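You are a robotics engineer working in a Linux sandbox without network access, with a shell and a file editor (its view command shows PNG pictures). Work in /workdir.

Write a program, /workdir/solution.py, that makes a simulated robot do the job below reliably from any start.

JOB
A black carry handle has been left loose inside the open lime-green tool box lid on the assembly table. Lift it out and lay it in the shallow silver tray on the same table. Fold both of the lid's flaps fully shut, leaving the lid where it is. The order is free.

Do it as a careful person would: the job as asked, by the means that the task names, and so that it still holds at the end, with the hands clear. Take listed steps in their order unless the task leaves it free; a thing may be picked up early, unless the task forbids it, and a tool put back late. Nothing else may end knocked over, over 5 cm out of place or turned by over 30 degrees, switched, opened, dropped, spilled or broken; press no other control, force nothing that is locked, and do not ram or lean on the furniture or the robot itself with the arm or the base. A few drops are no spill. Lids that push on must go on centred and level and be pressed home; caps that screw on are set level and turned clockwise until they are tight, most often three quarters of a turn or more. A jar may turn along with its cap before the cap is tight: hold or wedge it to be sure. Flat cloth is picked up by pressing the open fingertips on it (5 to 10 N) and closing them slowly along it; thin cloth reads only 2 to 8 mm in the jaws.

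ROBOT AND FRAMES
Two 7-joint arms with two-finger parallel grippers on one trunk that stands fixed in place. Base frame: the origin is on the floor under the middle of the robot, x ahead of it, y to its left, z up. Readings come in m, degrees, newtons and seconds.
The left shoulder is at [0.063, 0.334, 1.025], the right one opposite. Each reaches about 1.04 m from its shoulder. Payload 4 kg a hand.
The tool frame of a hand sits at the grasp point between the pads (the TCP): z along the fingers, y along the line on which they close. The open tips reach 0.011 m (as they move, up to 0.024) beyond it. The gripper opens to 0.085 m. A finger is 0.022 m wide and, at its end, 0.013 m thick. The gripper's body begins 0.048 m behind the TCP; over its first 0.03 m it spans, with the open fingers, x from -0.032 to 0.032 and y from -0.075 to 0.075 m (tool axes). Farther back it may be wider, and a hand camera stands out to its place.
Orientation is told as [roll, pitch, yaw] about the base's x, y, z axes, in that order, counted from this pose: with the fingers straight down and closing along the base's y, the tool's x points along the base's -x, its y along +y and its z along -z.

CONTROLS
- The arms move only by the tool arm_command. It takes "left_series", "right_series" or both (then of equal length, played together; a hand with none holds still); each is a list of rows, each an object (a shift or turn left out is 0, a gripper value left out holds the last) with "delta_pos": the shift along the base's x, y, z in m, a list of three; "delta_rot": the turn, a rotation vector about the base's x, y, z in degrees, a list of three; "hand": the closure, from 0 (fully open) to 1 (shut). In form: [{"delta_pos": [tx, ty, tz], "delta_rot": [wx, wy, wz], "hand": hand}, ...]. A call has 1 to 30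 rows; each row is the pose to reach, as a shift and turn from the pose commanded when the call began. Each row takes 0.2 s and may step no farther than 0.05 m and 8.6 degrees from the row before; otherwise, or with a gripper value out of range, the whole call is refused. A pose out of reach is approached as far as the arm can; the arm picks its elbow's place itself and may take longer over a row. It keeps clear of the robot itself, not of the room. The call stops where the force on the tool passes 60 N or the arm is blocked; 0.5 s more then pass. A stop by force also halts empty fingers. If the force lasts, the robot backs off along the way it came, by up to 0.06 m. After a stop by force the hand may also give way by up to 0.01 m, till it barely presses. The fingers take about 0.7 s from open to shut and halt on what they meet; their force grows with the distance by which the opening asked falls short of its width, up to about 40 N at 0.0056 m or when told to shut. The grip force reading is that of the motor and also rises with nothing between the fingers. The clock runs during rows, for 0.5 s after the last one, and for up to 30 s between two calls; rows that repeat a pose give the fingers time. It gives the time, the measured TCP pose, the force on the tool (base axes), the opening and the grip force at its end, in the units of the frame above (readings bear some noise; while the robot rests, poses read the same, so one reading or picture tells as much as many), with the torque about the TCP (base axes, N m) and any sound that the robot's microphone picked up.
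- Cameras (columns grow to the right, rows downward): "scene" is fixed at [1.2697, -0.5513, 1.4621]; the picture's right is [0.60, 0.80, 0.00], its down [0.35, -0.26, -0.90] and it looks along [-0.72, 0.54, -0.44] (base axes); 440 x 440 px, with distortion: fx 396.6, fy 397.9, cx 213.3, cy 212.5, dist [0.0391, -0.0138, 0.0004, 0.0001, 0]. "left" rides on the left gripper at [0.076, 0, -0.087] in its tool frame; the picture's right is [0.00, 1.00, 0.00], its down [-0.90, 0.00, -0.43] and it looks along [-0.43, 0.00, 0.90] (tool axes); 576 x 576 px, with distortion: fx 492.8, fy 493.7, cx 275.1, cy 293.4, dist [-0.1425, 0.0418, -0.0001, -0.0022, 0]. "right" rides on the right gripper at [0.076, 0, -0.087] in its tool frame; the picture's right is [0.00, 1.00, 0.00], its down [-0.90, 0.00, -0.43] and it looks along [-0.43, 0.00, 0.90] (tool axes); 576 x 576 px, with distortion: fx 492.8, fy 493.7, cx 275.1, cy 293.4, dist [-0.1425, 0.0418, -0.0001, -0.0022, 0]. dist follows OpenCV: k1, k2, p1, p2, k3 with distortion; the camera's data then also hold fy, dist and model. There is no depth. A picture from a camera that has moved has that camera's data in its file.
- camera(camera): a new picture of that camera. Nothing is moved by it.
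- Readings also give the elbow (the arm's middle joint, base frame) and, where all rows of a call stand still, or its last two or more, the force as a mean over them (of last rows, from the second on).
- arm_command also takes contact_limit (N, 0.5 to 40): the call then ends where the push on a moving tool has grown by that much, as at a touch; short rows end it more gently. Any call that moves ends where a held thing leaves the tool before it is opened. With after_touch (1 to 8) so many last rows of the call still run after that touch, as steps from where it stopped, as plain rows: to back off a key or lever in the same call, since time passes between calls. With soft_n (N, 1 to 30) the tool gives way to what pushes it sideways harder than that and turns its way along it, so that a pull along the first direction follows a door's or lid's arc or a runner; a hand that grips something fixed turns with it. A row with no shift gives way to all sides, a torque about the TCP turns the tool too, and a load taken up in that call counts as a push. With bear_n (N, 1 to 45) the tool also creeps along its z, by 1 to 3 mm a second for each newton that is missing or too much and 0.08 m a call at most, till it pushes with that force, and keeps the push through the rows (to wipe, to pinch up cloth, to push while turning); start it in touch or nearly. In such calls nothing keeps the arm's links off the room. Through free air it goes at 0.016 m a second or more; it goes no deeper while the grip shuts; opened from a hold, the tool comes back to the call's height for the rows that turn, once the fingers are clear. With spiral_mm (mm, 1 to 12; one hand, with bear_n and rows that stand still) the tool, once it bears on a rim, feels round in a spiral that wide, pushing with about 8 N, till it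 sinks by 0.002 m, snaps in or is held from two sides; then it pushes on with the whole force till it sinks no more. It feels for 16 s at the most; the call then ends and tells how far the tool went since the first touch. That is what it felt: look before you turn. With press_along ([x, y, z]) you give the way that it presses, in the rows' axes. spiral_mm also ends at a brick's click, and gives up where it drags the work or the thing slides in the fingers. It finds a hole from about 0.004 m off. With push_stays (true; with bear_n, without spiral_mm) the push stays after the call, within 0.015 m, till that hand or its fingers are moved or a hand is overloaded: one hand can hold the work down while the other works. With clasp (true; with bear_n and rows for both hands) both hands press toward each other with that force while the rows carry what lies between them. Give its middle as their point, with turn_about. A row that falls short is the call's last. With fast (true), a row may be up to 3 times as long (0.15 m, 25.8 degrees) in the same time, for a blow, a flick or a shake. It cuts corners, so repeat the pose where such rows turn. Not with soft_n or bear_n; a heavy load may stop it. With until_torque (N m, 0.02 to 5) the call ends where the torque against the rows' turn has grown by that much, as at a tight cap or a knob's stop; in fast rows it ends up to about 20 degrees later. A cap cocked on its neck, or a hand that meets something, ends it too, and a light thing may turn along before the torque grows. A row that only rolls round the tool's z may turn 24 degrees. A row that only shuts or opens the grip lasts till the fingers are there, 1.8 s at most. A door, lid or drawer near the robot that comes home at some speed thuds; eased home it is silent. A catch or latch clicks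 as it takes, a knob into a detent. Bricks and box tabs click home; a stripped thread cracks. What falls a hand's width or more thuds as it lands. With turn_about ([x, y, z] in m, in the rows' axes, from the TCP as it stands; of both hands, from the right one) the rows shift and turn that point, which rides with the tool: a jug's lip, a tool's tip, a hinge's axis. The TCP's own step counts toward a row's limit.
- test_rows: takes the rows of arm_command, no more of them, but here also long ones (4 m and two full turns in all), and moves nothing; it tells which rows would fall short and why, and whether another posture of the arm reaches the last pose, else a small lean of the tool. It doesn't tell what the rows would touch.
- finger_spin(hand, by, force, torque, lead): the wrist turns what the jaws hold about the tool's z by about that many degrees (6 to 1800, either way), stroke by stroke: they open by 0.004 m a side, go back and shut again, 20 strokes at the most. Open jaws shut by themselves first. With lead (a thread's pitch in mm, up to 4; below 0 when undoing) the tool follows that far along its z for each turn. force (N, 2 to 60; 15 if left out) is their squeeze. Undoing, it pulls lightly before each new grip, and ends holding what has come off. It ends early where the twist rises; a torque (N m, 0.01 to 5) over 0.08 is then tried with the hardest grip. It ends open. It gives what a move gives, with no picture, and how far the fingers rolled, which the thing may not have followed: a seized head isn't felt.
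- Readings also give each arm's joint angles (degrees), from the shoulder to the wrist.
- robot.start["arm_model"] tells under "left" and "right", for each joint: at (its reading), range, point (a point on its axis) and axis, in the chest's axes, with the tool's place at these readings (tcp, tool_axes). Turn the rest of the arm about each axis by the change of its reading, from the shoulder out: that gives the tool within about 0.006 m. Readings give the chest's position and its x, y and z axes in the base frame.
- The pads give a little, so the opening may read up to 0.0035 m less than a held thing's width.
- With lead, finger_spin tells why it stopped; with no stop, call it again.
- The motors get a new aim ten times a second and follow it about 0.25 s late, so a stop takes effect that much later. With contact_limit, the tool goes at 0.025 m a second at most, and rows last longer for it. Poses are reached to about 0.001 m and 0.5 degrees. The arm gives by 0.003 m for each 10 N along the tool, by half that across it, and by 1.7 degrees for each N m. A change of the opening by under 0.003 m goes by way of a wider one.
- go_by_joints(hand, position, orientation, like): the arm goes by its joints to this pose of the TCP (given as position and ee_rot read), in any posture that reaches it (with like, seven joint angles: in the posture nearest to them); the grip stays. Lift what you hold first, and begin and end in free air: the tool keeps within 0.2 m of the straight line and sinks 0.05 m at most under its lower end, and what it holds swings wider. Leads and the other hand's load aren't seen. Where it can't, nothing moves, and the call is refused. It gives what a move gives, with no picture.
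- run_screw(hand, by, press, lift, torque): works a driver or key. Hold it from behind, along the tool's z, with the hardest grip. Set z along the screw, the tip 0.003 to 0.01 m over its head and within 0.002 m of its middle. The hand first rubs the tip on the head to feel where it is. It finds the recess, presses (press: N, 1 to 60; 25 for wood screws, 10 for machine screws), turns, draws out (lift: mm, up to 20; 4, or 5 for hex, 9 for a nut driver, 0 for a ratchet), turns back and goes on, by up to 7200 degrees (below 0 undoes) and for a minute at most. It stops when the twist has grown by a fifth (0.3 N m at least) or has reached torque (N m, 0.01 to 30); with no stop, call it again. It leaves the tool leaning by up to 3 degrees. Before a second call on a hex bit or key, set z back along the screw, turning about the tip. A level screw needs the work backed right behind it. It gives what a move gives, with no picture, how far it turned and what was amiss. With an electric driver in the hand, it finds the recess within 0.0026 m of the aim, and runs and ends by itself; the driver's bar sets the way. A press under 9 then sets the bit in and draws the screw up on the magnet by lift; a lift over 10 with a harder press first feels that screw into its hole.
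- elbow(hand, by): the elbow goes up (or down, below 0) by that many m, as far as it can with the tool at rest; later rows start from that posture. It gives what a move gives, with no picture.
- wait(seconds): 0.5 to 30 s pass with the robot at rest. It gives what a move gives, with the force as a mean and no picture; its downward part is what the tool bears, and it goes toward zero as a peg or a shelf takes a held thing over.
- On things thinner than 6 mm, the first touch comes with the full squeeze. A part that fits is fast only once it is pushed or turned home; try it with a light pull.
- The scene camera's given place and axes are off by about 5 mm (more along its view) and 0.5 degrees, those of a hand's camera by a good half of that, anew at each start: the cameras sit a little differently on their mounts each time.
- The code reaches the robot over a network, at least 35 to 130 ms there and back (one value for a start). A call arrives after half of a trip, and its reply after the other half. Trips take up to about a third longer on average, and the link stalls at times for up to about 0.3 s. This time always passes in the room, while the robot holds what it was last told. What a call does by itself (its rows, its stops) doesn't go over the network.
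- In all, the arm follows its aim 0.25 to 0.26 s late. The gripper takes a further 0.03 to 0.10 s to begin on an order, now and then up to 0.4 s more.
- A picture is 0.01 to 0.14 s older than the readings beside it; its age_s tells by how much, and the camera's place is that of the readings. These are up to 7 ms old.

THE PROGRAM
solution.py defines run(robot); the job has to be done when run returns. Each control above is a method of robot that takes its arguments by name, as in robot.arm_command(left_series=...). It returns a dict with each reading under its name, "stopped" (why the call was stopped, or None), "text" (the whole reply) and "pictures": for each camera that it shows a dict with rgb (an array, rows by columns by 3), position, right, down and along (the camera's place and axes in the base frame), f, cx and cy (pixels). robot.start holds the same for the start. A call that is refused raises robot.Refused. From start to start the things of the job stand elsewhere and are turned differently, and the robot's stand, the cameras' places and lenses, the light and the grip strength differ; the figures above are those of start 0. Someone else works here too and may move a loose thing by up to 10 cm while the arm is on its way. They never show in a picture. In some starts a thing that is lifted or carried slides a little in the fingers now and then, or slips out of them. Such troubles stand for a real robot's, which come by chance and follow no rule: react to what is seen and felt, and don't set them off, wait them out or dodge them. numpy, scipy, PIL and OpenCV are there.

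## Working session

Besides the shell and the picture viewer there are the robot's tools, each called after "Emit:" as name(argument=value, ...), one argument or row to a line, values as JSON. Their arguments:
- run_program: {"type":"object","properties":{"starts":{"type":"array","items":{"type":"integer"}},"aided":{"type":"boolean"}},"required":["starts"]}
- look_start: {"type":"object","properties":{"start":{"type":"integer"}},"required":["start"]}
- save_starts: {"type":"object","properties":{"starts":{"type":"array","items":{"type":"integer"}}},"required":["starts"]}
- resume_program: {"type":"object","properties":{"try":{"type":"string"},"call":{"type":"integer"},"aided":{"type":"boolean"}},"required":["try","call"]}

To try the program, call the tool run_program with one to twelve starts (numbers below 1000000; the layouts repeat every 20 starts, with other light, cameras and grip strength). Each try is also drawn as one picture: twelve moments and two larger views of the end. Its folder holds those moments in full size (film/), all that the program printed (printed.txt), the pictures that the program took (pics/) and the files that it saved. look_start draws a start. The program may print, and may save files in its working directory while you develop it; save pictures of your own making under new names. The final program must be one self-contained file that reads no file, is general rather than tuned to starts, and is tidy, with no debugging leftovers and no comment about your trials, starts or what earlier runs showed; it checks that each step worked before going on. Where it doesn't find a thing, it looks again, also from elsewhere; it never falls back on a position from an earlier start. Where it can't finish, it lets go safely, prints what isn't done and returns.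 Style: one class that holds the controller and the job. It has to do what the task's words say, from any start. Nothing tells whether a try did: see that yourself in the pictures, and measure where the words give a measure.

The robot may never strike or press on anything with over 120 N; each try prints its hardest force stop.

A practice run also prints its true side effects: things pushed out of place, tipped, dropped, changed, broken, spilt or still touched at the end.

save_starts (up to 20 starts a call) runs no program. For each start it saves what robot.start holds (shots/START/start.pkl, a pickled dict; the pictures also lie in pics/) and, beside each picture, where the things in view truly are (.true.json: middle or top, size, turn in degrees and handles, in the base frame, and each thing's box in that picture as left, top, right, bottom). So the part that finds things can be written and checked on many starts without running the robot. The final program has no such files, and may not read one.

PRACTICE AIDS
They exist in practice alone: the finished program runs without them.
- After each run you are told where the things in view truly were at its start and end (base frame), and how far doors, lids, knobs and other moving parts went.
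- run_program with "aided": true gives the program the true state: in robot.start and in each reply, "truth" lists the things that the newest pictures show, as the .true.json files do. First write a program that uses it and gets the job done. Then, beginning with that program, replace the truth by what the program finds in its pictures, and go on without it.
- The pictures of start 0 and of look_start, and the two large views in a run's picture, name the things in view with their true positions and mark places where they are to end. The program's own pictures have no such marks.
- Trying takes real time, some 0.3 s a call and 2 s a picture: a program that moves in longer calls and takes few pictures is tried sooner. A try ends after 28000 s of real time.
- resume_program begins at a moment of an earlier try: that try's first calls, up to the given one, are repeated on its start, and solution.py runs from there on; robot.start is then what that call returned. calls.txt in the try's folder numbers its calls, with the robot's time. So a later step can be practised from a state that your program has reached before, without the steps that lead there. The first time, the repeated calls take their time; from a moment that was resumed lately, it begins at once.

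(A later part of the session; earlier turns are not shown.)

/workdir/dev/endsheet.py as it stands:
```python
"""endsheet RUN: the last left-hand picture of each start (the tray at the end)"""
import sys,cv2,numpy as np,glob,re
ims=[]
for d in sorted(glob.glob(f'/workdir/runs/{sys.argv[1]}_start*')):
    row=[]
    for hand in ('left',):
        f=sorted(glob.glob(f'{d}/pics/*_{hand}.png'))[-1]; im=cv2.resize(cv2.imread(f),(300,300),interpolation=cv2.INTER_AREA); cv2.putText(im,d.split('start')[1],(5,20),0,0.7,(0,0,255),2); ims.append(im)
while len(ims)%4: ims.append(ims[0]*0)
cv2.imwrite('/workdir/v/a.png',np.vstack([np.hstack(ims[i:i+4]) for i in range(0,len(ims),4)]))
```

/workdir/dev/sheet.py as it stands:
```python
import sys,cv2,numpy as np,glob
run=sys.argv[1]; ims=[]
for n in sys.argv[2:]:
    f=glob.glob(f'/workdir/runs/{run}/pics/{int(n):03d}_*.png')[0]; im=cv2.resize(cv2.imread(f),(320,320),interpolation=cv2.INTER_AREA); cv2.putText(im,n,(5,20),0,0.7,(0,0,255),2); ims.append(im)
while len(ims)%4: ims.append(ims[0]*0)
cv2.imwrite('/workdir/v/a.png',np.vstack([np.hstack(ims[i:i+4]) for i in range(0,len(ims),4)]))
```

View /workdir/v/a.png

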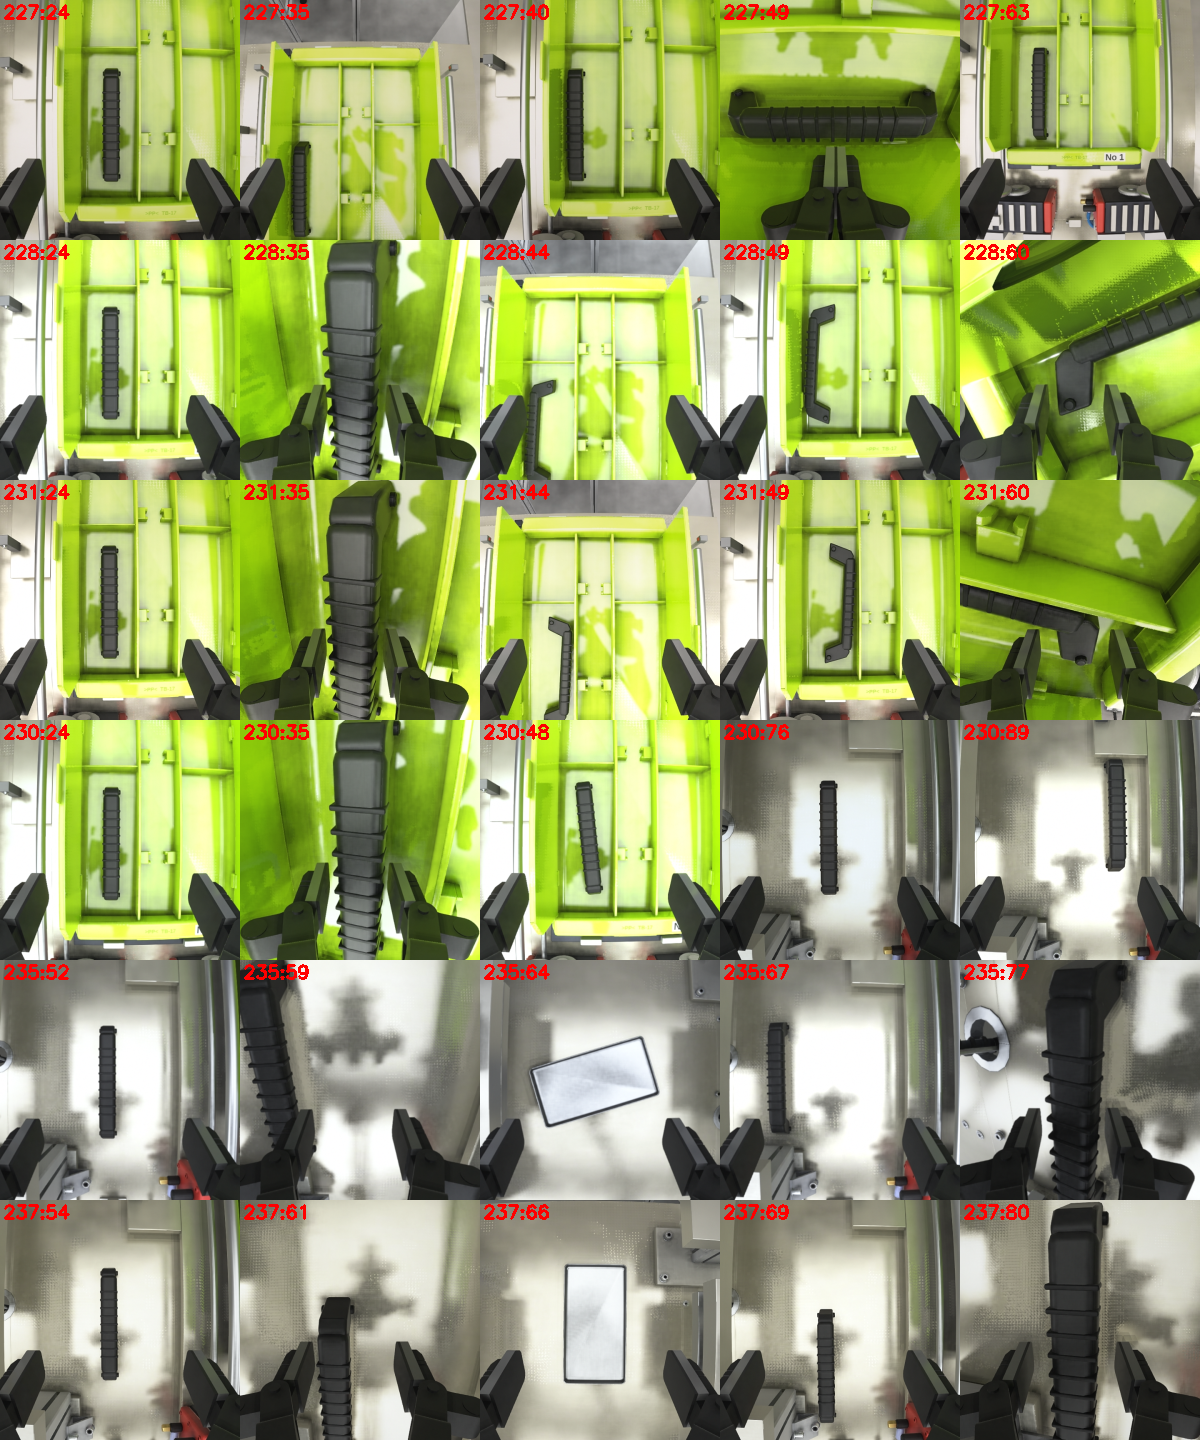

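View /workdir/runs/078_start230/film.png

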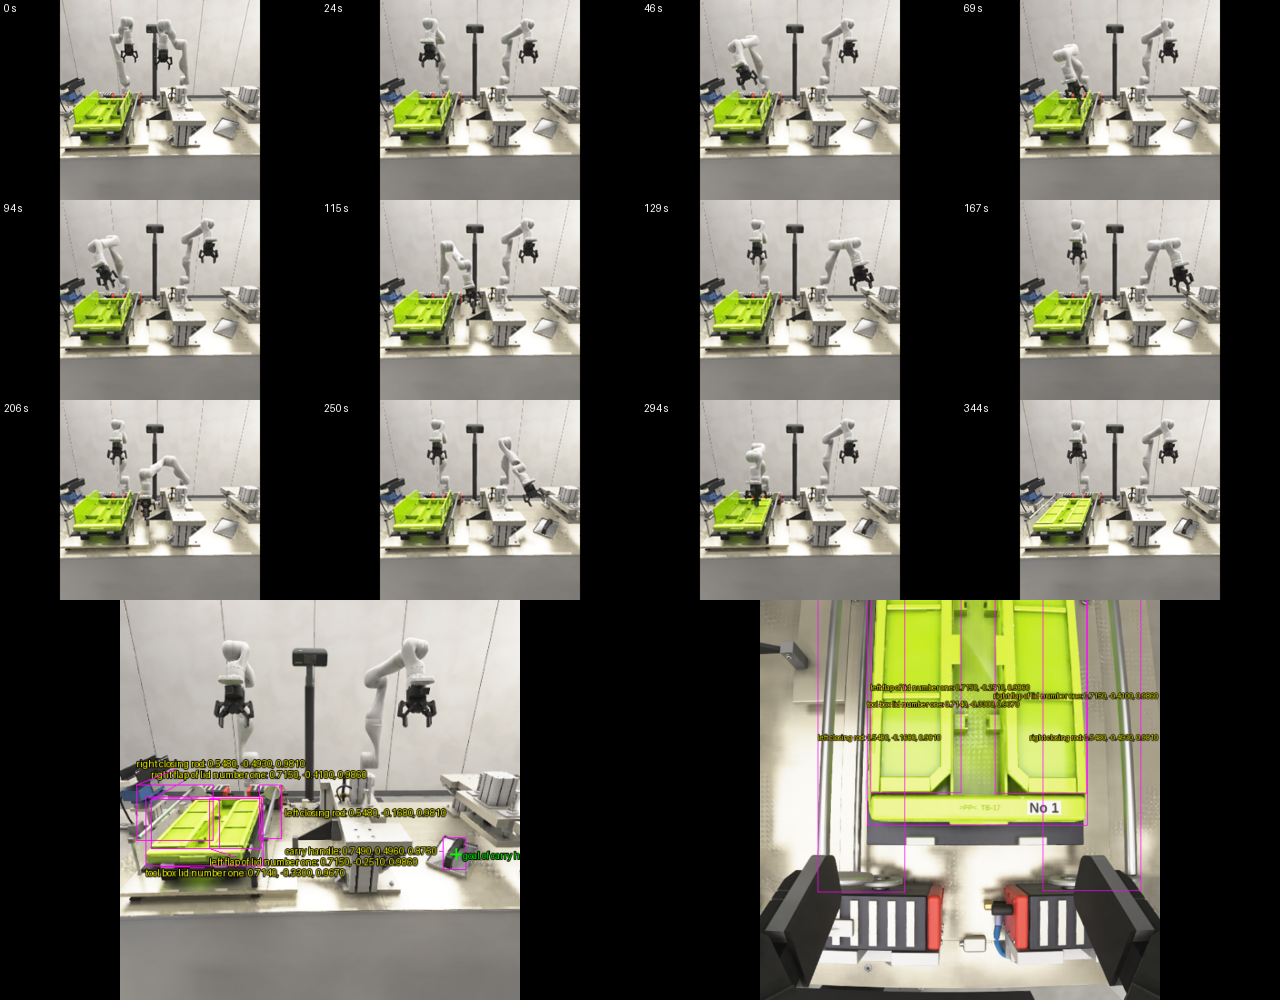

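Emit:
run_program(
  starts=[244,249,252,253,258,259,260,296],
)

```text
start 244: the program ran to its end; ended at 272 s after 98 calls; force stops 0; side effects: none; picture: runs/079_start244/film.png
truly, at the start (base frame, m): carry handle middle [0.69, -0.155, 0.97], turned -90.0 degrees; left flap of lid number one middle [0.753, -0.105, 1.03], turned to 91.0 degrees (shut 0.0, open 98.0); right flap of lid number one middle [0.753, -0.353, 1.03], turned to 88.0 degrees (shut 0.0, open 98.0); left closing rod middle [0.598, -0.068, 0.981], turned to -0.0 degrees (shut 0.0, open 80.0); right closing rod middle [0.598, -0.393, 0.981], turned to -0.0 degrees (shut 0.0, open 80.0)
truly, at the end (base frame, m): carry handle middle [0.587, 0.409, 0.875], turned -68.0 degrees; weighing tray top [0.593, 0.41, 0.854], turned -158.0 degrees; left flap of lid number one middle [0.754, -0.15, 0.986], turned to -0.0 degrees (shut 0.0, open 98.0); right flap of lid number one middle [0.754, -0.31, 0.986], turned to -0.0 degrees (shut 0.0, open 98.0); right closing rod middle [0.598, -0.393, 0.981], turned to -0.0 degrees (shut 0.0, open 80.0); left closing rod middle [0.598, -0.068, 0.981], turned to -0.0 degrees (shut 0.0, open 80.0); tool box lid number one middle [0.752, -0.229, 0.967], turned -90.0 degrees; weighing tray middle [0.593, 0.41, 0.858], turned -158.0 degrees
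truly, parts that move: left flap of lid number one turns from 0 (shut) to 98 (open) degrees: 91 at the start, -0 to 91 on the way, -0 at the end; right flap of lid number one turns from 0 (shut) to 98 (open) degrees: 88 at the start, -0 to 88.1 on the way, -0 at the end; left closing rod turns from 0 (shut) to 80 (open) degrees: -0 at the start, -0 to -0 on the way, -0 at the end; right closing rod turns from 0 (shut) to 80 (open) degrees: -0 at the start, -0 to -0 on the way, -0 at the end; left press ram slides from 0 (shut) to 50 (open) mm: 0 at the start, 0 to 0 on the way, 0 at the end; right press ram slides from 0 (shut) to 50 (open) mm: 0 at the start, 0 to 0 on the way, 0 at the end
Done.

start 249: the program ran to its end; ended at 269 s after 100 calls; force stops 0; side effects: none; picture: runs/079_start249/film.png
truly, at the start (base frame, m): carry handle middle [0.699, -0.255, 0.97], turned -90.0 degrees; left flap of lid number one middle [0.762, -0.205, 1.03], turned to 91.0 degrees (shut 0.0, open 98.0); right flap of lid number one middle [0.762, -0.453, 1.03], turned to 88.0 degrees (shut 0.0, open 98.0); left closing rod middle [0.598, -0.168, 0.981], turned to -0.0 degrees (shut 0.0, open 80.0); right press ram middle [0.728, 0.164, 0.948], slid to 0.0 (shut 0.0, open 0.05)
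truly, at the end (base frame, m): carry handle middle [0.534, 0.513, 0.875], turned 170.0 degrees; weighing tray top [0.53, 0.512, 0.854], turned -100.0 degrees; left flap of lid number one middle [0.762, -0.25, 0.986], turned to -0.0 degrees (shut 0.0, open 98.0); right flap of lid number one middle [0.762, -0.409, 0.986], turned to -0.0 degrees (shut 0.0, open 98.0); left closing rod middle [0.598, -0.168, 0.981], turned to -0.0 degrees (shut 0.0, open 80.0); right closing rod middle [0.598, -0.493, 0.981], turned to -0.0 degrees (shut 0.0, open 80.0); tool box lid number one middle [0.761, -0.329, 0.967], turned -90.0 degrees; weighing tray middle [0.53, 0.512, 0.858], turned -100.0 degrees
truly, parts that move: left flap of lid number one turns from 0 (shut) to 98 (open) degrees: 91 at the start, -0 to 93.3 on the way, -0 at the end; right flap of lid number one turns from 0 (shut) to 98 (open) degrees: 88 at the start, -0 to 88 on the way, -0 at the end; left closing rod turns from 0 (shut) to 80 (open) degrees: -0 at the start, -0 to -0 on the way, -0 at the end; right press ram slides from 0 (shut) to 50 (open) mm: 0 at the start, 0 to 0 on the way, 0 at the end; right closing rod turns from 0 (shut) to 80 (open) degrees: -0 at the start, -0 to -0 on the way, -0 at the end; left press ram slides from 0 (shut) to 50 (open) mm: 0 at the start, 0 to 0 on the way, 0 at the end
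Done.

start 252: the program ran to its end; ended at 361 s after 131 calls; force stops 0; side effects: none; picture: runs/079_start252/film.png
truly, at the start (base frame, m): carry handle middle [0.64, -0.255, 0.97], turned -90.0 degrees; weighing tray top [0.385, 0.428, 0.854], turned -18.0 degrees; left flap of lid number one middle [0.703, -0.205, 1.03], turned to 91.0 degrees (shut 0.0, open 98.0); right flap of lid number one middle [0.703, -0.453, 1.03], turned to 88.0 degrees (shut 0.0, open 98.0); left closing rod middle [0.548, -0.168, 0.981], turned to -0.0 degrees (shut 0.0, open 80.0); right closing rod middle [0.548, -0.493, 0.981], turned to -0.0 degrees (shut 0.0, open 80.0); right press ram middle [0.678, 0.164, 0.948], slid to 0.0 (shut 0.0, open 0.05); tool box lid number one middle [0.702, -0.329, 0.967], turned -90.0 degrees
truly, at the end (base frame, m): carry handle middle [0.384, 0.428, 0.875], turned -108.0 degrees; weighing tray top [0.385, 0.428, 0.854], turned -18.0 degrees; left flap of lid number one middle [0.704, -0.251, 0.986], turned to -0.0 degrees (shut 0.0, open 98.0); right flap of lid number one middle [0.703, -0.41, 0.986], turned to -0.0 degrees (shut 0.0, open 98.0); left closing rod middle [0.548, -0.168, 0.981], turned to -0.0 degrees (shut 0.0, open 80.0); right closing rod middle [0.548, -0.493, 0.981], turned to -0.0 degrees (shut 0.0, open 80.0); tool box lid number one middle [0.702, -0.329, 0.967], turned -90.0 degrees; weighing tray middle [0.385, 0.428, 0.858], turned -18.0 degrees
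truly, parts that move: left flap of lid number one turns from 0 (shut) to 98 (open) degrees: 91 at the start, -0 to 91.3 on the way, -0 at the end; right flap of lid number one turns from 0 (shut) to 98 (open) degrees: 88 at the start, -0 to 88 on the way, -0 at the end; left closing rod turns from 0 (shut) to 80 (open) degrees: -0 at the start, -0 to -0 on the way, -0 at the end; right closing rod turns from 0 (shut) to 80 (open) degrees: -0 at the start, -0 to -0 on the way, -0 at the end; right press ram slides from 0 (shut) to 50 (open) mm: 0 at the start, 0 to 0 on the way, 0 at the end; left press ram slides from 0 (shut) to 50 (open) mm: 0 at the start, 0 to 0 on the way, 0 at the end
Done.

start 253: the program ran to its end; ended at 268 s after 100 calls; force stops 0; side effects: none; picture: runs/079_start253/film.png
truly, at the start (base frame, m): carry handle middle [0.69, -0.255, 0.97], turned -90.0 degrees; weighing tray top [0.559, 0.51, 0.854], turned 141.0 degrees; left flap of lid number one middle [0.753, -0.205, 1.03], turned to 91.0 degrees (shut 0.0, open 98.0); right flap of lid number one middle [0.753, -0.453, 1.03], turned to 88.0 degrees (shut 0.0, open 98.0); left closing rod middle [0.598, -0.168, 0.981], turned to -0.0 degrees (shut 0.0, open 80.0); right closing rod middle [0.598, -0.493, 0.981], turned to -0.0 degrees (shut 0.0, open 80.0); right press ram middle [0.728, 0.164, 0.948], slid to 0.0 (shut 0.0, open 0.05)
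truly, at the end (base frame, m): carry handle middle [0.561, 0.509, 0.875], turned -129.0 degrees; weighing tray top [0.559, 0.51, 0.854], turned 141.0 degrees; left flap of lid number one middle [0.753, -0.251, 0.986], turned to -0.0 degrees (shut 0.0, open 98.0); right flap of lid number one middle [0.753, -0.41, 0.986], turned to -0.0 degrees (shut 0.0, open 98.0); left closing rod middle [0.598, -0.168, 0.981], turned to -0.0 degrees (shut 0.0, open 80.0); right closing rod middle [0.598, -0.493, 0.981], turned to -0.0 degrees (shut 0.0, open 80.0); tool box lid number one middle [0.752, -0.33, 0.967], turned -90.0 degrees; weighing tray middle [0.559, 0.51, 0.858], turned 141.0 degrees
truly, parts that move: left flap of lid number one turns from 0 (shut) to 98 (open) degrees: 91 at the start, -0 to 91 on the way, -0 at the end; right flap of lid number one turns from 0 (shut) to 98 (open) degrees: 88 at the start, -0 to 88 on the way, -0 at the end; left closing rod turns from 0 (shut) to 80 (open) degrees: -0 at the start, -0 to -0 on the way, -0 at the end; right closing rod turns from 0 (shut) to 80 (open) degrees: -0 at the start, -0 to -0 on the way, -0 at the end; right press ram slides from 0 (shut) to 50 (open) mm: 0 at the start, 0 to 0 on the way, 0 at the end; left press ram slides from 0 (shut) to 50 (open) mm: 0 at the start, 0 to 0 on the way, 0 at the end
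Done.

start 258: the program ran to its end; ended at 269 s after 100 calls; force stops 0; side effects: none; picture: runs/079_start258/film.png
truly, at the start (base frame, m): carry handle middle [0.69, -0.205, 0.97], turned -90.0 degrees; weighing tray top [0.771, 0.363, 0.854], turned 20.0 degrees; left flap of lid number one middle [0.753, -0.155, 1.03], turned to 91.0 degrees (shut 0.0, open 98.0); right flap of lid number one middle [0.753, -0.403, 1.03], turned to 88.0 degrees (shut 0.0, open 98.0); left closing rod middle [0.598, -0.118, 0.981], turned to -0.0 degrees (shut 0.0, open 80.0)
truly, at the end (base frame, m): carry handle middle [0.77, 0.364, 0.875], turned -70.0 degrees; weighing tray top [0.771, 0.363, 0.854], turned 20.0 degrees; left flap of lid number one middle [0.753, -0.201, 0.986], turned to -0.0 degrees (shut 0.0, open 98.0); right flap of lid number one middle [0.753, -0.36, 0.986], turned to -0.0 degrees (shut 0.0, open 98.0); right closing rod middle [0.598, -0.443, 0.981], turned to -0.0 degrees (shut 0.0, open 80.0); left closing rod middle [0.598, -0.118, 0.981], turned to -0.0 degrees (shut 0.0, open 80.0); tool box lid number one middle [0.752, -0.28, 0.967], turned -90.0 degrees
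truly, parts that move: left flap of lid number one turns from 0 (shut) to 98 (open) degrees: 91 at the start, -0 to 91 on the way, -0 at the end; right flap of lid number one turns from 0 (shut) to 98 (open) degrees: 88 at the start, -0 to 88 on the way, -0 at the end; left closing rod turns from 0 (shut) to 80 (open) degrees: -0 at the start, -0 to -0 on the way, -0 at the end; right closing rod turns from 0 (shut) to 80 (open) degrees: -0 at the start, -0 to -0 on the way, -0 at the end; left press ram slides from 0 (shut) to 50 (open) mm: 0 at the start, 0 to 0 on the way, 0 at the end; right press ram slides from 0 (shut) to 50 (open) mm: 0 at the start, 0 to 0 on the way, 0 at the end
Done.

start 259: the program ran to its end; ended at 259 s after 98 calls; force stops 0; side effects: none; picture: runs/079_start259/film.png
truly, at the start (base frame, m): carry handle middle [0.59, -0.205, 0.97], turned -90.0 degrees; weighing tray top [0.593, 0.341, 0.854], turned -164.0 degrees; left flap of lid number one middle [0.653, -0.155, 1.03], turned to 91.0 degrees (shut 0.0, open 98.0); right flap of lid number one middle [0.653, -0.403, 1.03], turned to 88.0 degrees (shut 0.0, open 98.0); right closing rod middle [0.498, -0.443, 0.981], turned to -0.0 degrees (shut 0.0, open 80.0); left closing rod middle [0.498, -0.117, 0.981], turned to -0.0 degrees (shut 0.0, open 80.0); tool box lid number one middle [0.652, -0.279, 0.967], turned -90.0 degrees; right press ram middle [0.628, 0.214, 0.948], slid to 0.0 (shut 0.0, open 0.05)
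truly, at the end (base frame, m): carry handle middle [0.593, 0.338, 0.875], turned -74.0 degrees; weighing tray top [0.593, 0.341, 0.854], turned -164.0 degrees; left flap of lid number one middle [0.653, -0.2, 0.986], turned to -0.0 degrees (shut 0.0, open 98.0); right flap of lid number one middle [0.653, -0.359, 0.986], turned to -0.0 degrees (shut 0.0, open 98.0); right closing rod middle [0.498, -0.443, 0.981], turned to -0.0 degrees (shut 0.0, open 80.0); left closing rod middle [0.498, -0.117, 0.981], turned to -0.0 degrees (shut 0.0, open 80.0); tool box lid number one middle [0.652, -0.278, 0.967], turned -90.0 degrees; right press ram middle [0.628, 0.214, 0.948], slid to 0.0 (shut 0.0, open 0.05); weighing tray middle [0.593, 0.341, 0.858], turned -164.0 degrees
truly, parts that move: left flap of lid number one turns from 0 (shut) to 98 (open) degrees: 91 at the start, -0 to 91 on the way, -0 at the end; right flap of lid number one turns from 0 (shut) to 98 (open) degrees: 88 at the start, -0 to 88 on the way, -0 at the end; right closing rod turns from 0 (shut) to 80 (open) degrees: -0 at the start, -0 to -0 on the way, -0 at the end; left closing rod turns from 0 (shut) to 80 (open) degrees: -0 at the start, -0 to -0 on the way, -0 at the end; right press ram slides from 0 (shut) to 50 (open) mm: 0 at the start, 0 to 0 on the way, 0 at the end; left press ram slides from 0 (shut) to 50 (open) mm: 0 at the start, 0 to 0 on the way, 0 at the end
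Done.

start 260: the program ran to its end; ended at 262 s after 100 calls; force stops 0; side effects: none; picture: runs/079_start260/film.png
truly, at the start (base frame, m): carry handle middle [0.64, -0.205, 0.97], turned -90.0 degrees; weighing tray top [0.624, 0.587, 0.854], turned -27.0 degrees; left flap of lid number one middle [0.703, -0.155, 1.03], turned to 91.0 degrees (shut 0.0, open 98.0); right flap of lid number one middle [0.703, -0.403, 1.03], turned to 88.0 degrees (shut 0.0, open 98.0); left closing rod middle [0.548, -0.118, 0.981], turned to -0.0 degrees (shut 0.0, open 80.0); right press ram middle [0.678, 0.214, 0.948], slid to 0.0 (shut 0.0, open 0.05); right closing rod middle [0.548, -0.443, 0.981], turned to -0.0 degrees (shut 0.0, open 80.0)
truly, at the end (base frame, m): carry handle middle [0.618, 0.574, 0.875], turned -116.0 degrees; weighing tray top [0.624, 0.587, 0.854], turned -27.0 degrees; left flap of lid number one middle [0.703, -0.201, 0.986], turned to -0.0 degrees (shut 0.0, open 98.0); right flap of lid number one middle [0.703, -0.36, 0.986], turned to -0.0 degrees (shut 0.0, open 98.0); right closing rod middle [0.548, -0.443, 0.981], turned to -0.0 degrees (shut 0.0, open 80.0); left closing rod middle [0.548, -0.118, 0.981], turned to -0.0 degrees (shut 0.0, open 80.0); tool box lid number one middle [0.702, -0.28, 0.967], turned -90.0 degrees; right press ram middle [0.678, 0.214, 0.948], slid to 0.0 (shut 0.0, open 0.05)
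truly, parts that move: left flap of lid number one turns from 0 (shut) to 98 (open) degrees: 91 at the start, -0 to 91 on the way, -0 at the end; right flap of lid number one turns from 0 (shut) to 98 (open) degrees: 88 at the start, -0 to 88 on the way, -0 at the end; left closing rod turns from 0 (shut) to 80 (open) degrees: -0 at the start, -0 to -0 on the way, -0 at the end; right press ram slides from 0 (shut) to 50 (open) mm: 0 at the start, 0 to 0 on the way, 0 at the end; right closing rod turns from 0 (shut) to 80 (open) degrees: -0 at the start, -0 to -0 on the way, -0 at the end; left press ram slides from 0 (shut) to 50 (open) mm: 0 at the start, 0 to 0 on the way, 0 at the end
Done.

start 296: the program ran to its end; ended at 268 s after 102 calls; force stops 0; side effects: none; picture: runs/079_start296/film.png
truly, at the start (base frame, m): carry handle middle [0.64, -0.255, 0.97], turned -90.0 degrees; left flap of lid number one middle [0.703, -0.205, 1.03], turned to 91.0 degrees (shut 0.0, open 98.0); right flap of lid number one middle [0.703, -0.453, 1.03], turned to 88.0 degrees (shut 0.0, open 98.0); left closing rod middle [0.548, -0.168, 0.981], turned to -0.0 degrees (shut 0.0, open 80.0); right closing rod middle [0.548, -0.493, 0.981], turned to -0.0 degrees (shut 0.0, open 80.0); right press ram middle [0.678, 0.164, 0.948], slid to 0.0 (shut 0.0, open 0.05); tool box lid number one middle [0.702, -0.329, 0.967], turned -90.0 degrees
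truly, at the end (base frame, m): carry handle middle [0.669, 0.542, 0.875], turned -97.0 degrees; weighing tray top [0.67, 0.557, 0.854], turned 172.0 degrees; left flap of lid number one middle [0.704, -0.251, 0.986], turned to -0.0 degrees (shut 0.0, open 98.0); right flap of lid number one middle [0.704, -0.41, 0.986], turned to -0.0 degrees (shut 0.0, open 98.0); left closing rod middle [0.548, -0.168, 0.981], turned to -0.0 degrees (shut 0.0, open 80.0); right closing rod middle [0.548, -0.493, 0.981], turned to -0.0 degrees (shut 0.0, open 80.0); tool box lid number one middle [0.702, -0.329, 0.967], turned -90.0 degrees
truly, parts that move: left flap of lid number one turns from 0 (shut) to 98 (open) degrees: 91 at the start, -0 to 91 on the way, -0 at the end; right flap of lid number one turns from 0 (shut) to 98 (open) degrees: 88 at the start, -0 to 88.1 on the way, -0 at the end; left closing rod turns from 0 (shut) to 80 (open) degrees: -0 at the start, -0 to -0 on the way, -0 at the end; right closing rod turns from 0 (shut) to 80 (open) degrees: -0 at the start, -0 to -0 on the way, -0 at the end; right press ram slides from 0 (shut) to 50 (open) mm: 0 at the start, 0 to 0 on the way, 0 at the end; left press ram slides from 0 (shut) to 50 (open) mm: 0 at the start, 0 to 0 on the way, 0 at the end
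Done.
```

```bash
cd /workdir && cmp solution.py dev/job.py && echo same && python3 dev/endsheet.py 079 && ls runs/079_start252/pics && cat runs/079_start252/printed.txt
```

```text
same
000_left.json
000_left.png
000_right.json
000_right.png
000_scene.json
000_scene.png
004_left.json
004_left.png
007_right.json
007_right.png
009_right.json
009_right.png
012_right.json
012_right.png
014_right.json
014_right.png
018_left.json
018_left.png
021_left.json
021_left.png
025_right.json
025_right.png
028_right.json
028_right.png
032_right.json
032_right.png
036_right.json
036_right.png
038_right.json
038_right.png
041_right.json
041_right.png
044_right.json
044_right.png
050_right.json
050_right.png
062_right.json
062_right.png
064_right.json
064_right.png
067_right.json
067_right.png
069_right.json
069_right.png
073_right.json
073_right.png
076_right.json
076_right.png
091_left.json
091_left.png
094_left.json
094_left.png
096_left.json
096_left.png
100_left.json
100_left.png
103_left.json
103_left.png
116_left.json
116_left.png
118_left.json
118_left.png
121_left.json
121_left.png
125_right.json
125_right.png
127_right.json
127_right.png
144_right.json
144_right.png
146_right.json
146_right.png
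Done.
```

View /workdir/v/a.png

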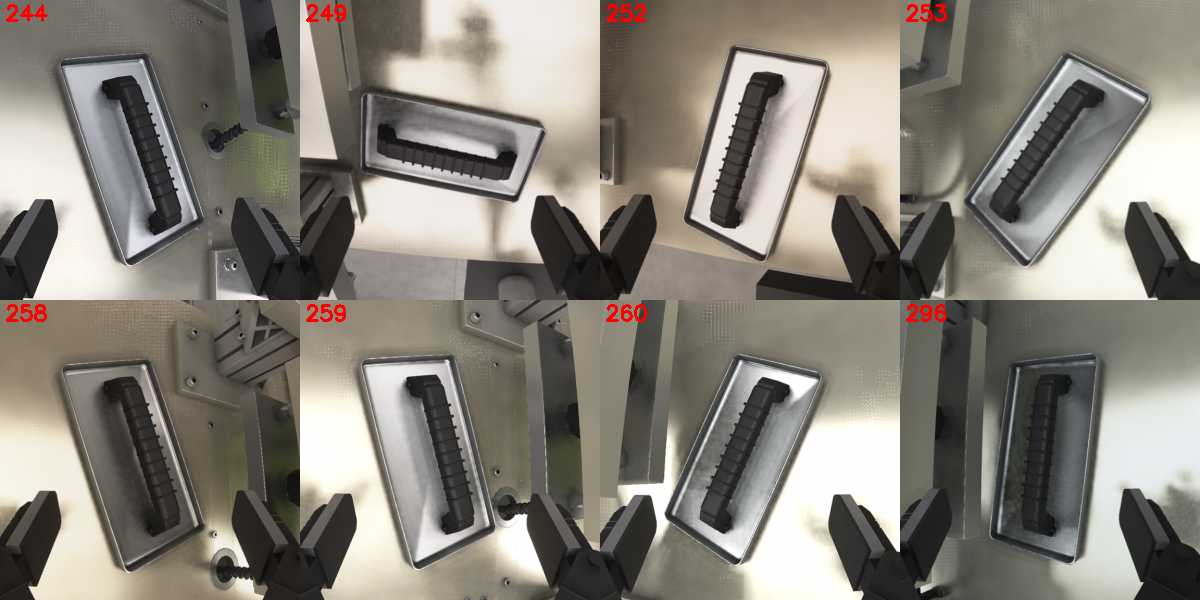

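```bash
cd /workdir && python3 dev/sheet.py 079_start252 14 25 28 32 36 38 41 44 50 62 64 67 69 73 76 && cut -c1-170 runs/079_start252/calls.txt | sed -n 20,92p
```

```text
20 47.5 s arm_command
21 47.5 s camera
22 56.3 s arm_command
23 58.2 s arm_command
24 58.3 s camera
25 61.6 s arm_command
26 62.9 s arm_command
27 63.0 s camera
28 66.0 s arm_command
29 66.2 s camera
30 69.8 s arm_command
31 69.8 s camera
32 76.0 s arm_command
33 76.1 s camera
34 96.8 s arm_command
35 103.7 s arm_command
36 105.1 s arm_command
37 105.1 s camera
38 107.3 s arm_command
39 108.8 s arm_command
40 115.3 s arm_command
41 122.0 s arm_command
42 124.3 s arm_command
43 126.1 s arm_command
44 132.0 s arm_command
45 133.6 s arm_command
46 133.6 s camera
47 136.0 s arm_command
48 136.1 s camera
49 139.2 s arm_command
50 139.3 s camera
51 144.9 s arm_command
52 145.0 s camera
53 155.1 s arm_command
54 157.9 s arm_command
55 157.9 s camera
56 158.9 s arm_command
57 161.5 s arm_command
58 161.6 s camera
59 162.7 s arm_command
60 164.3 s arm_command
61 170.1 s arm_command
62 171.7 s arm_command
63 176.3 s arm_command
64 179.0 s arm_command
65 181.8 s arm_command
66 182.8 s arm_command
67 184.7 s arm_command
68 188.8 s arm_command
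69 191.2 s arm_command
70 191.3 s camera
71 199.0 s arm_command
72 199.1 s camera
73 205.0 s arm_command
74 205.1 s camera
75 220.0 s arm_command
76 222.4 s arm_command
77 222.5 s camera
78 223.4 s arm_command
79 226.0 s arm_command
80 226.0 s camera
81 227.4 s arm_command
82 228.8 s arm_command
83 238.8 s arm_command
84 243.6 s arm_command
85 246.3 s arm_command
86 249.0 s arm_command
87 250.0 s arm_command
88 251.9 s arm_command
89 255.0 s arm_command
90 256.1 s arm_command
91 256.2 s camera
92 260.4 s arm_command
```

View /workdir/v/a.png

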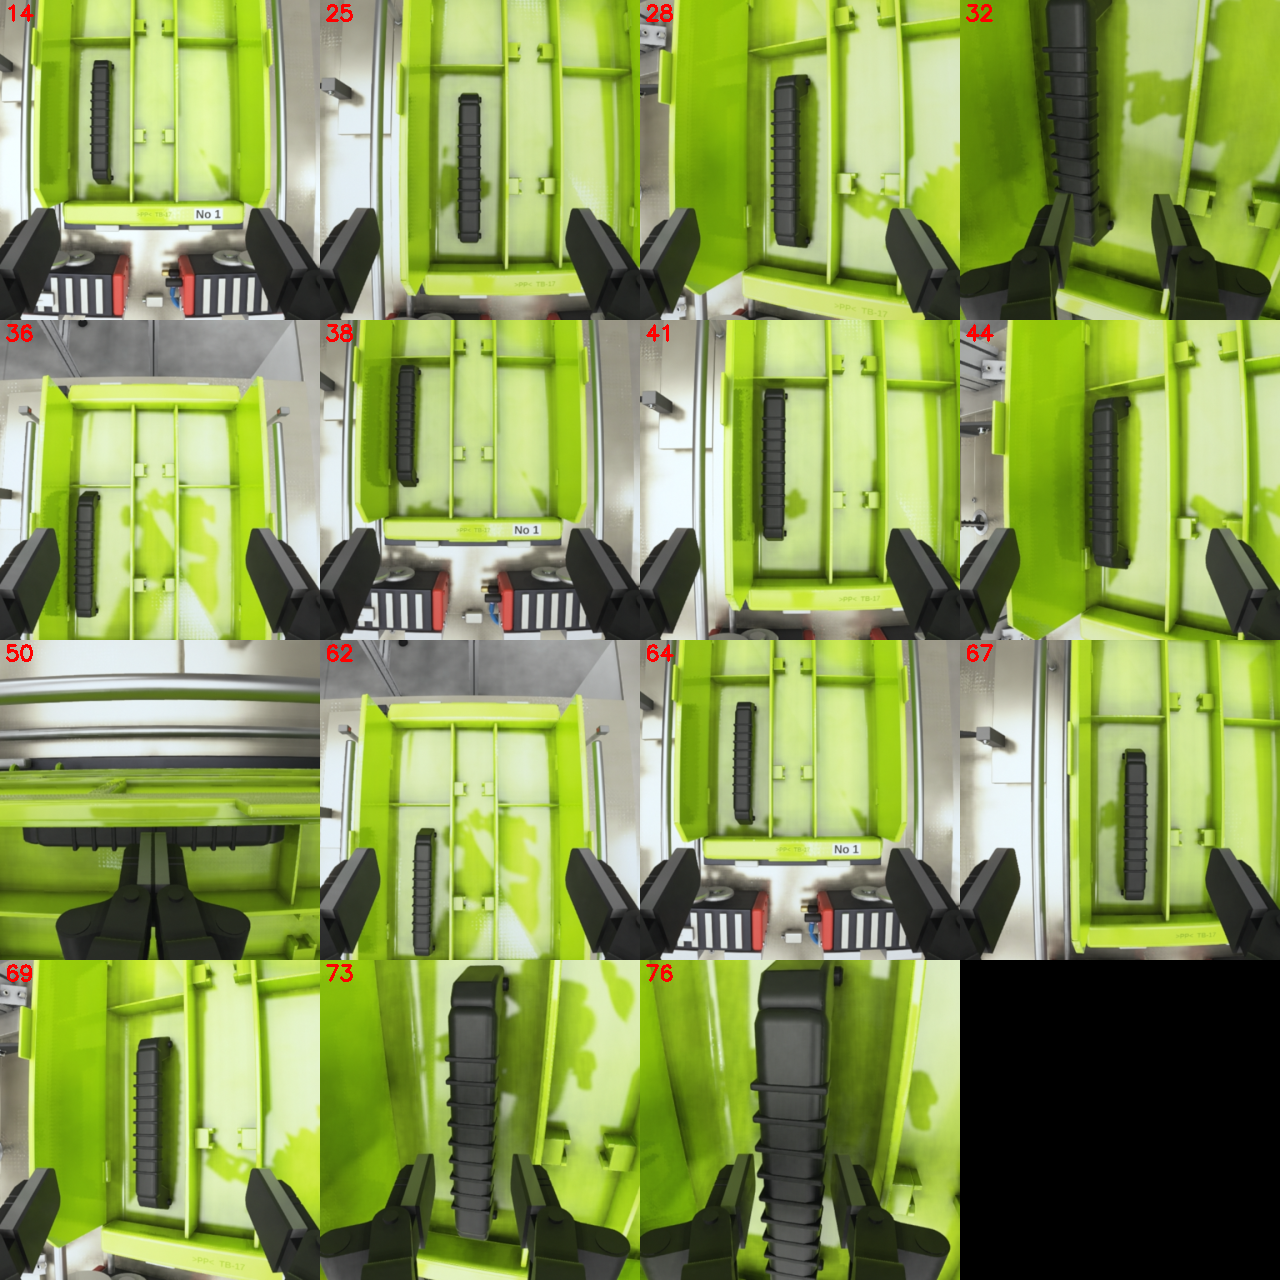

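```bash
cd /workdir && python3 -c "import ast;t=ast.parse(open('solution.py').read());print([ (type(n).__name__,n.name) for n in t.body if isinstance(n,(ast.ClassDef,ast.FunctionDef))])" && grep -nE "\bopen\(|imread|imwrite|np\.load|pickle|truth" solution.py; grep -nE "^(import|from) " solution.py; wc -l solution.py; cat runs/078_start*/printed.txt runs/079_start*/printed.txt | sort | uniq -c
```

```text
[('FunctionDef', 'frame'), ('FunctionDef', 'turn'), ('FunctionDef', 'placed'), ('FunctionDef', 'unit'), ('FunctionDef', 'angle_between'), ('FunctionDef', 'heading'), ('FunctionDef', 'grid'), ('FunctionDef', 'coordinates'), ('FunctionDef', 'tool_at'), ('FunctionDef', 'line_through'), ('FunctionDef', 'corners'), ('FunctionDef', 'mirrored'), ('FunctionDef', 'solids'), ('FunctionDef', 'joined'), ('FunctionDef', 'least_gap'), ('FunctionDef', 'cheapest'), ('FunctionDef', 'tightness'), ('FunctionDef', 'fingertip'), ('FunctionDef', 'gripper_boxes'), ('FunctionDef', 'strain'), ('FunctionDef', 'strain_cost'), ('FunctionDef', 'flap_frame'), ('FunctionDef', 'lid_parts'), ('FunctionDef', 'resting'), ('FunctionDef', 'same_place'), ('FunctionDef', 'project'), ('FunctionDef', 'on_plane'), ('FunctionDef', 'sample'), ('FunctionDef', 'silhouette'), ('FunctionDef', 'hidden'), ('FunctionDef', 'open_part'), ('FunctionDef', 'outline'), ('FunctionDef', 'edge_offsets'), ('FunctionDef', 'fit_outline'), ('FunctionDef', 'scan'), ('ClassDef', 'ToolBoxJob'), ('FunctionDef', 'run')]
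8:import functools
9:import itertools
11:import cv2
12:import numpy as np
13:from scipy.optimize import minimize
14:from scipy.spatial.distance import cdist
15:from scipy.spatial.transform import Rotation
1349 solution.py
     20 Done.
```

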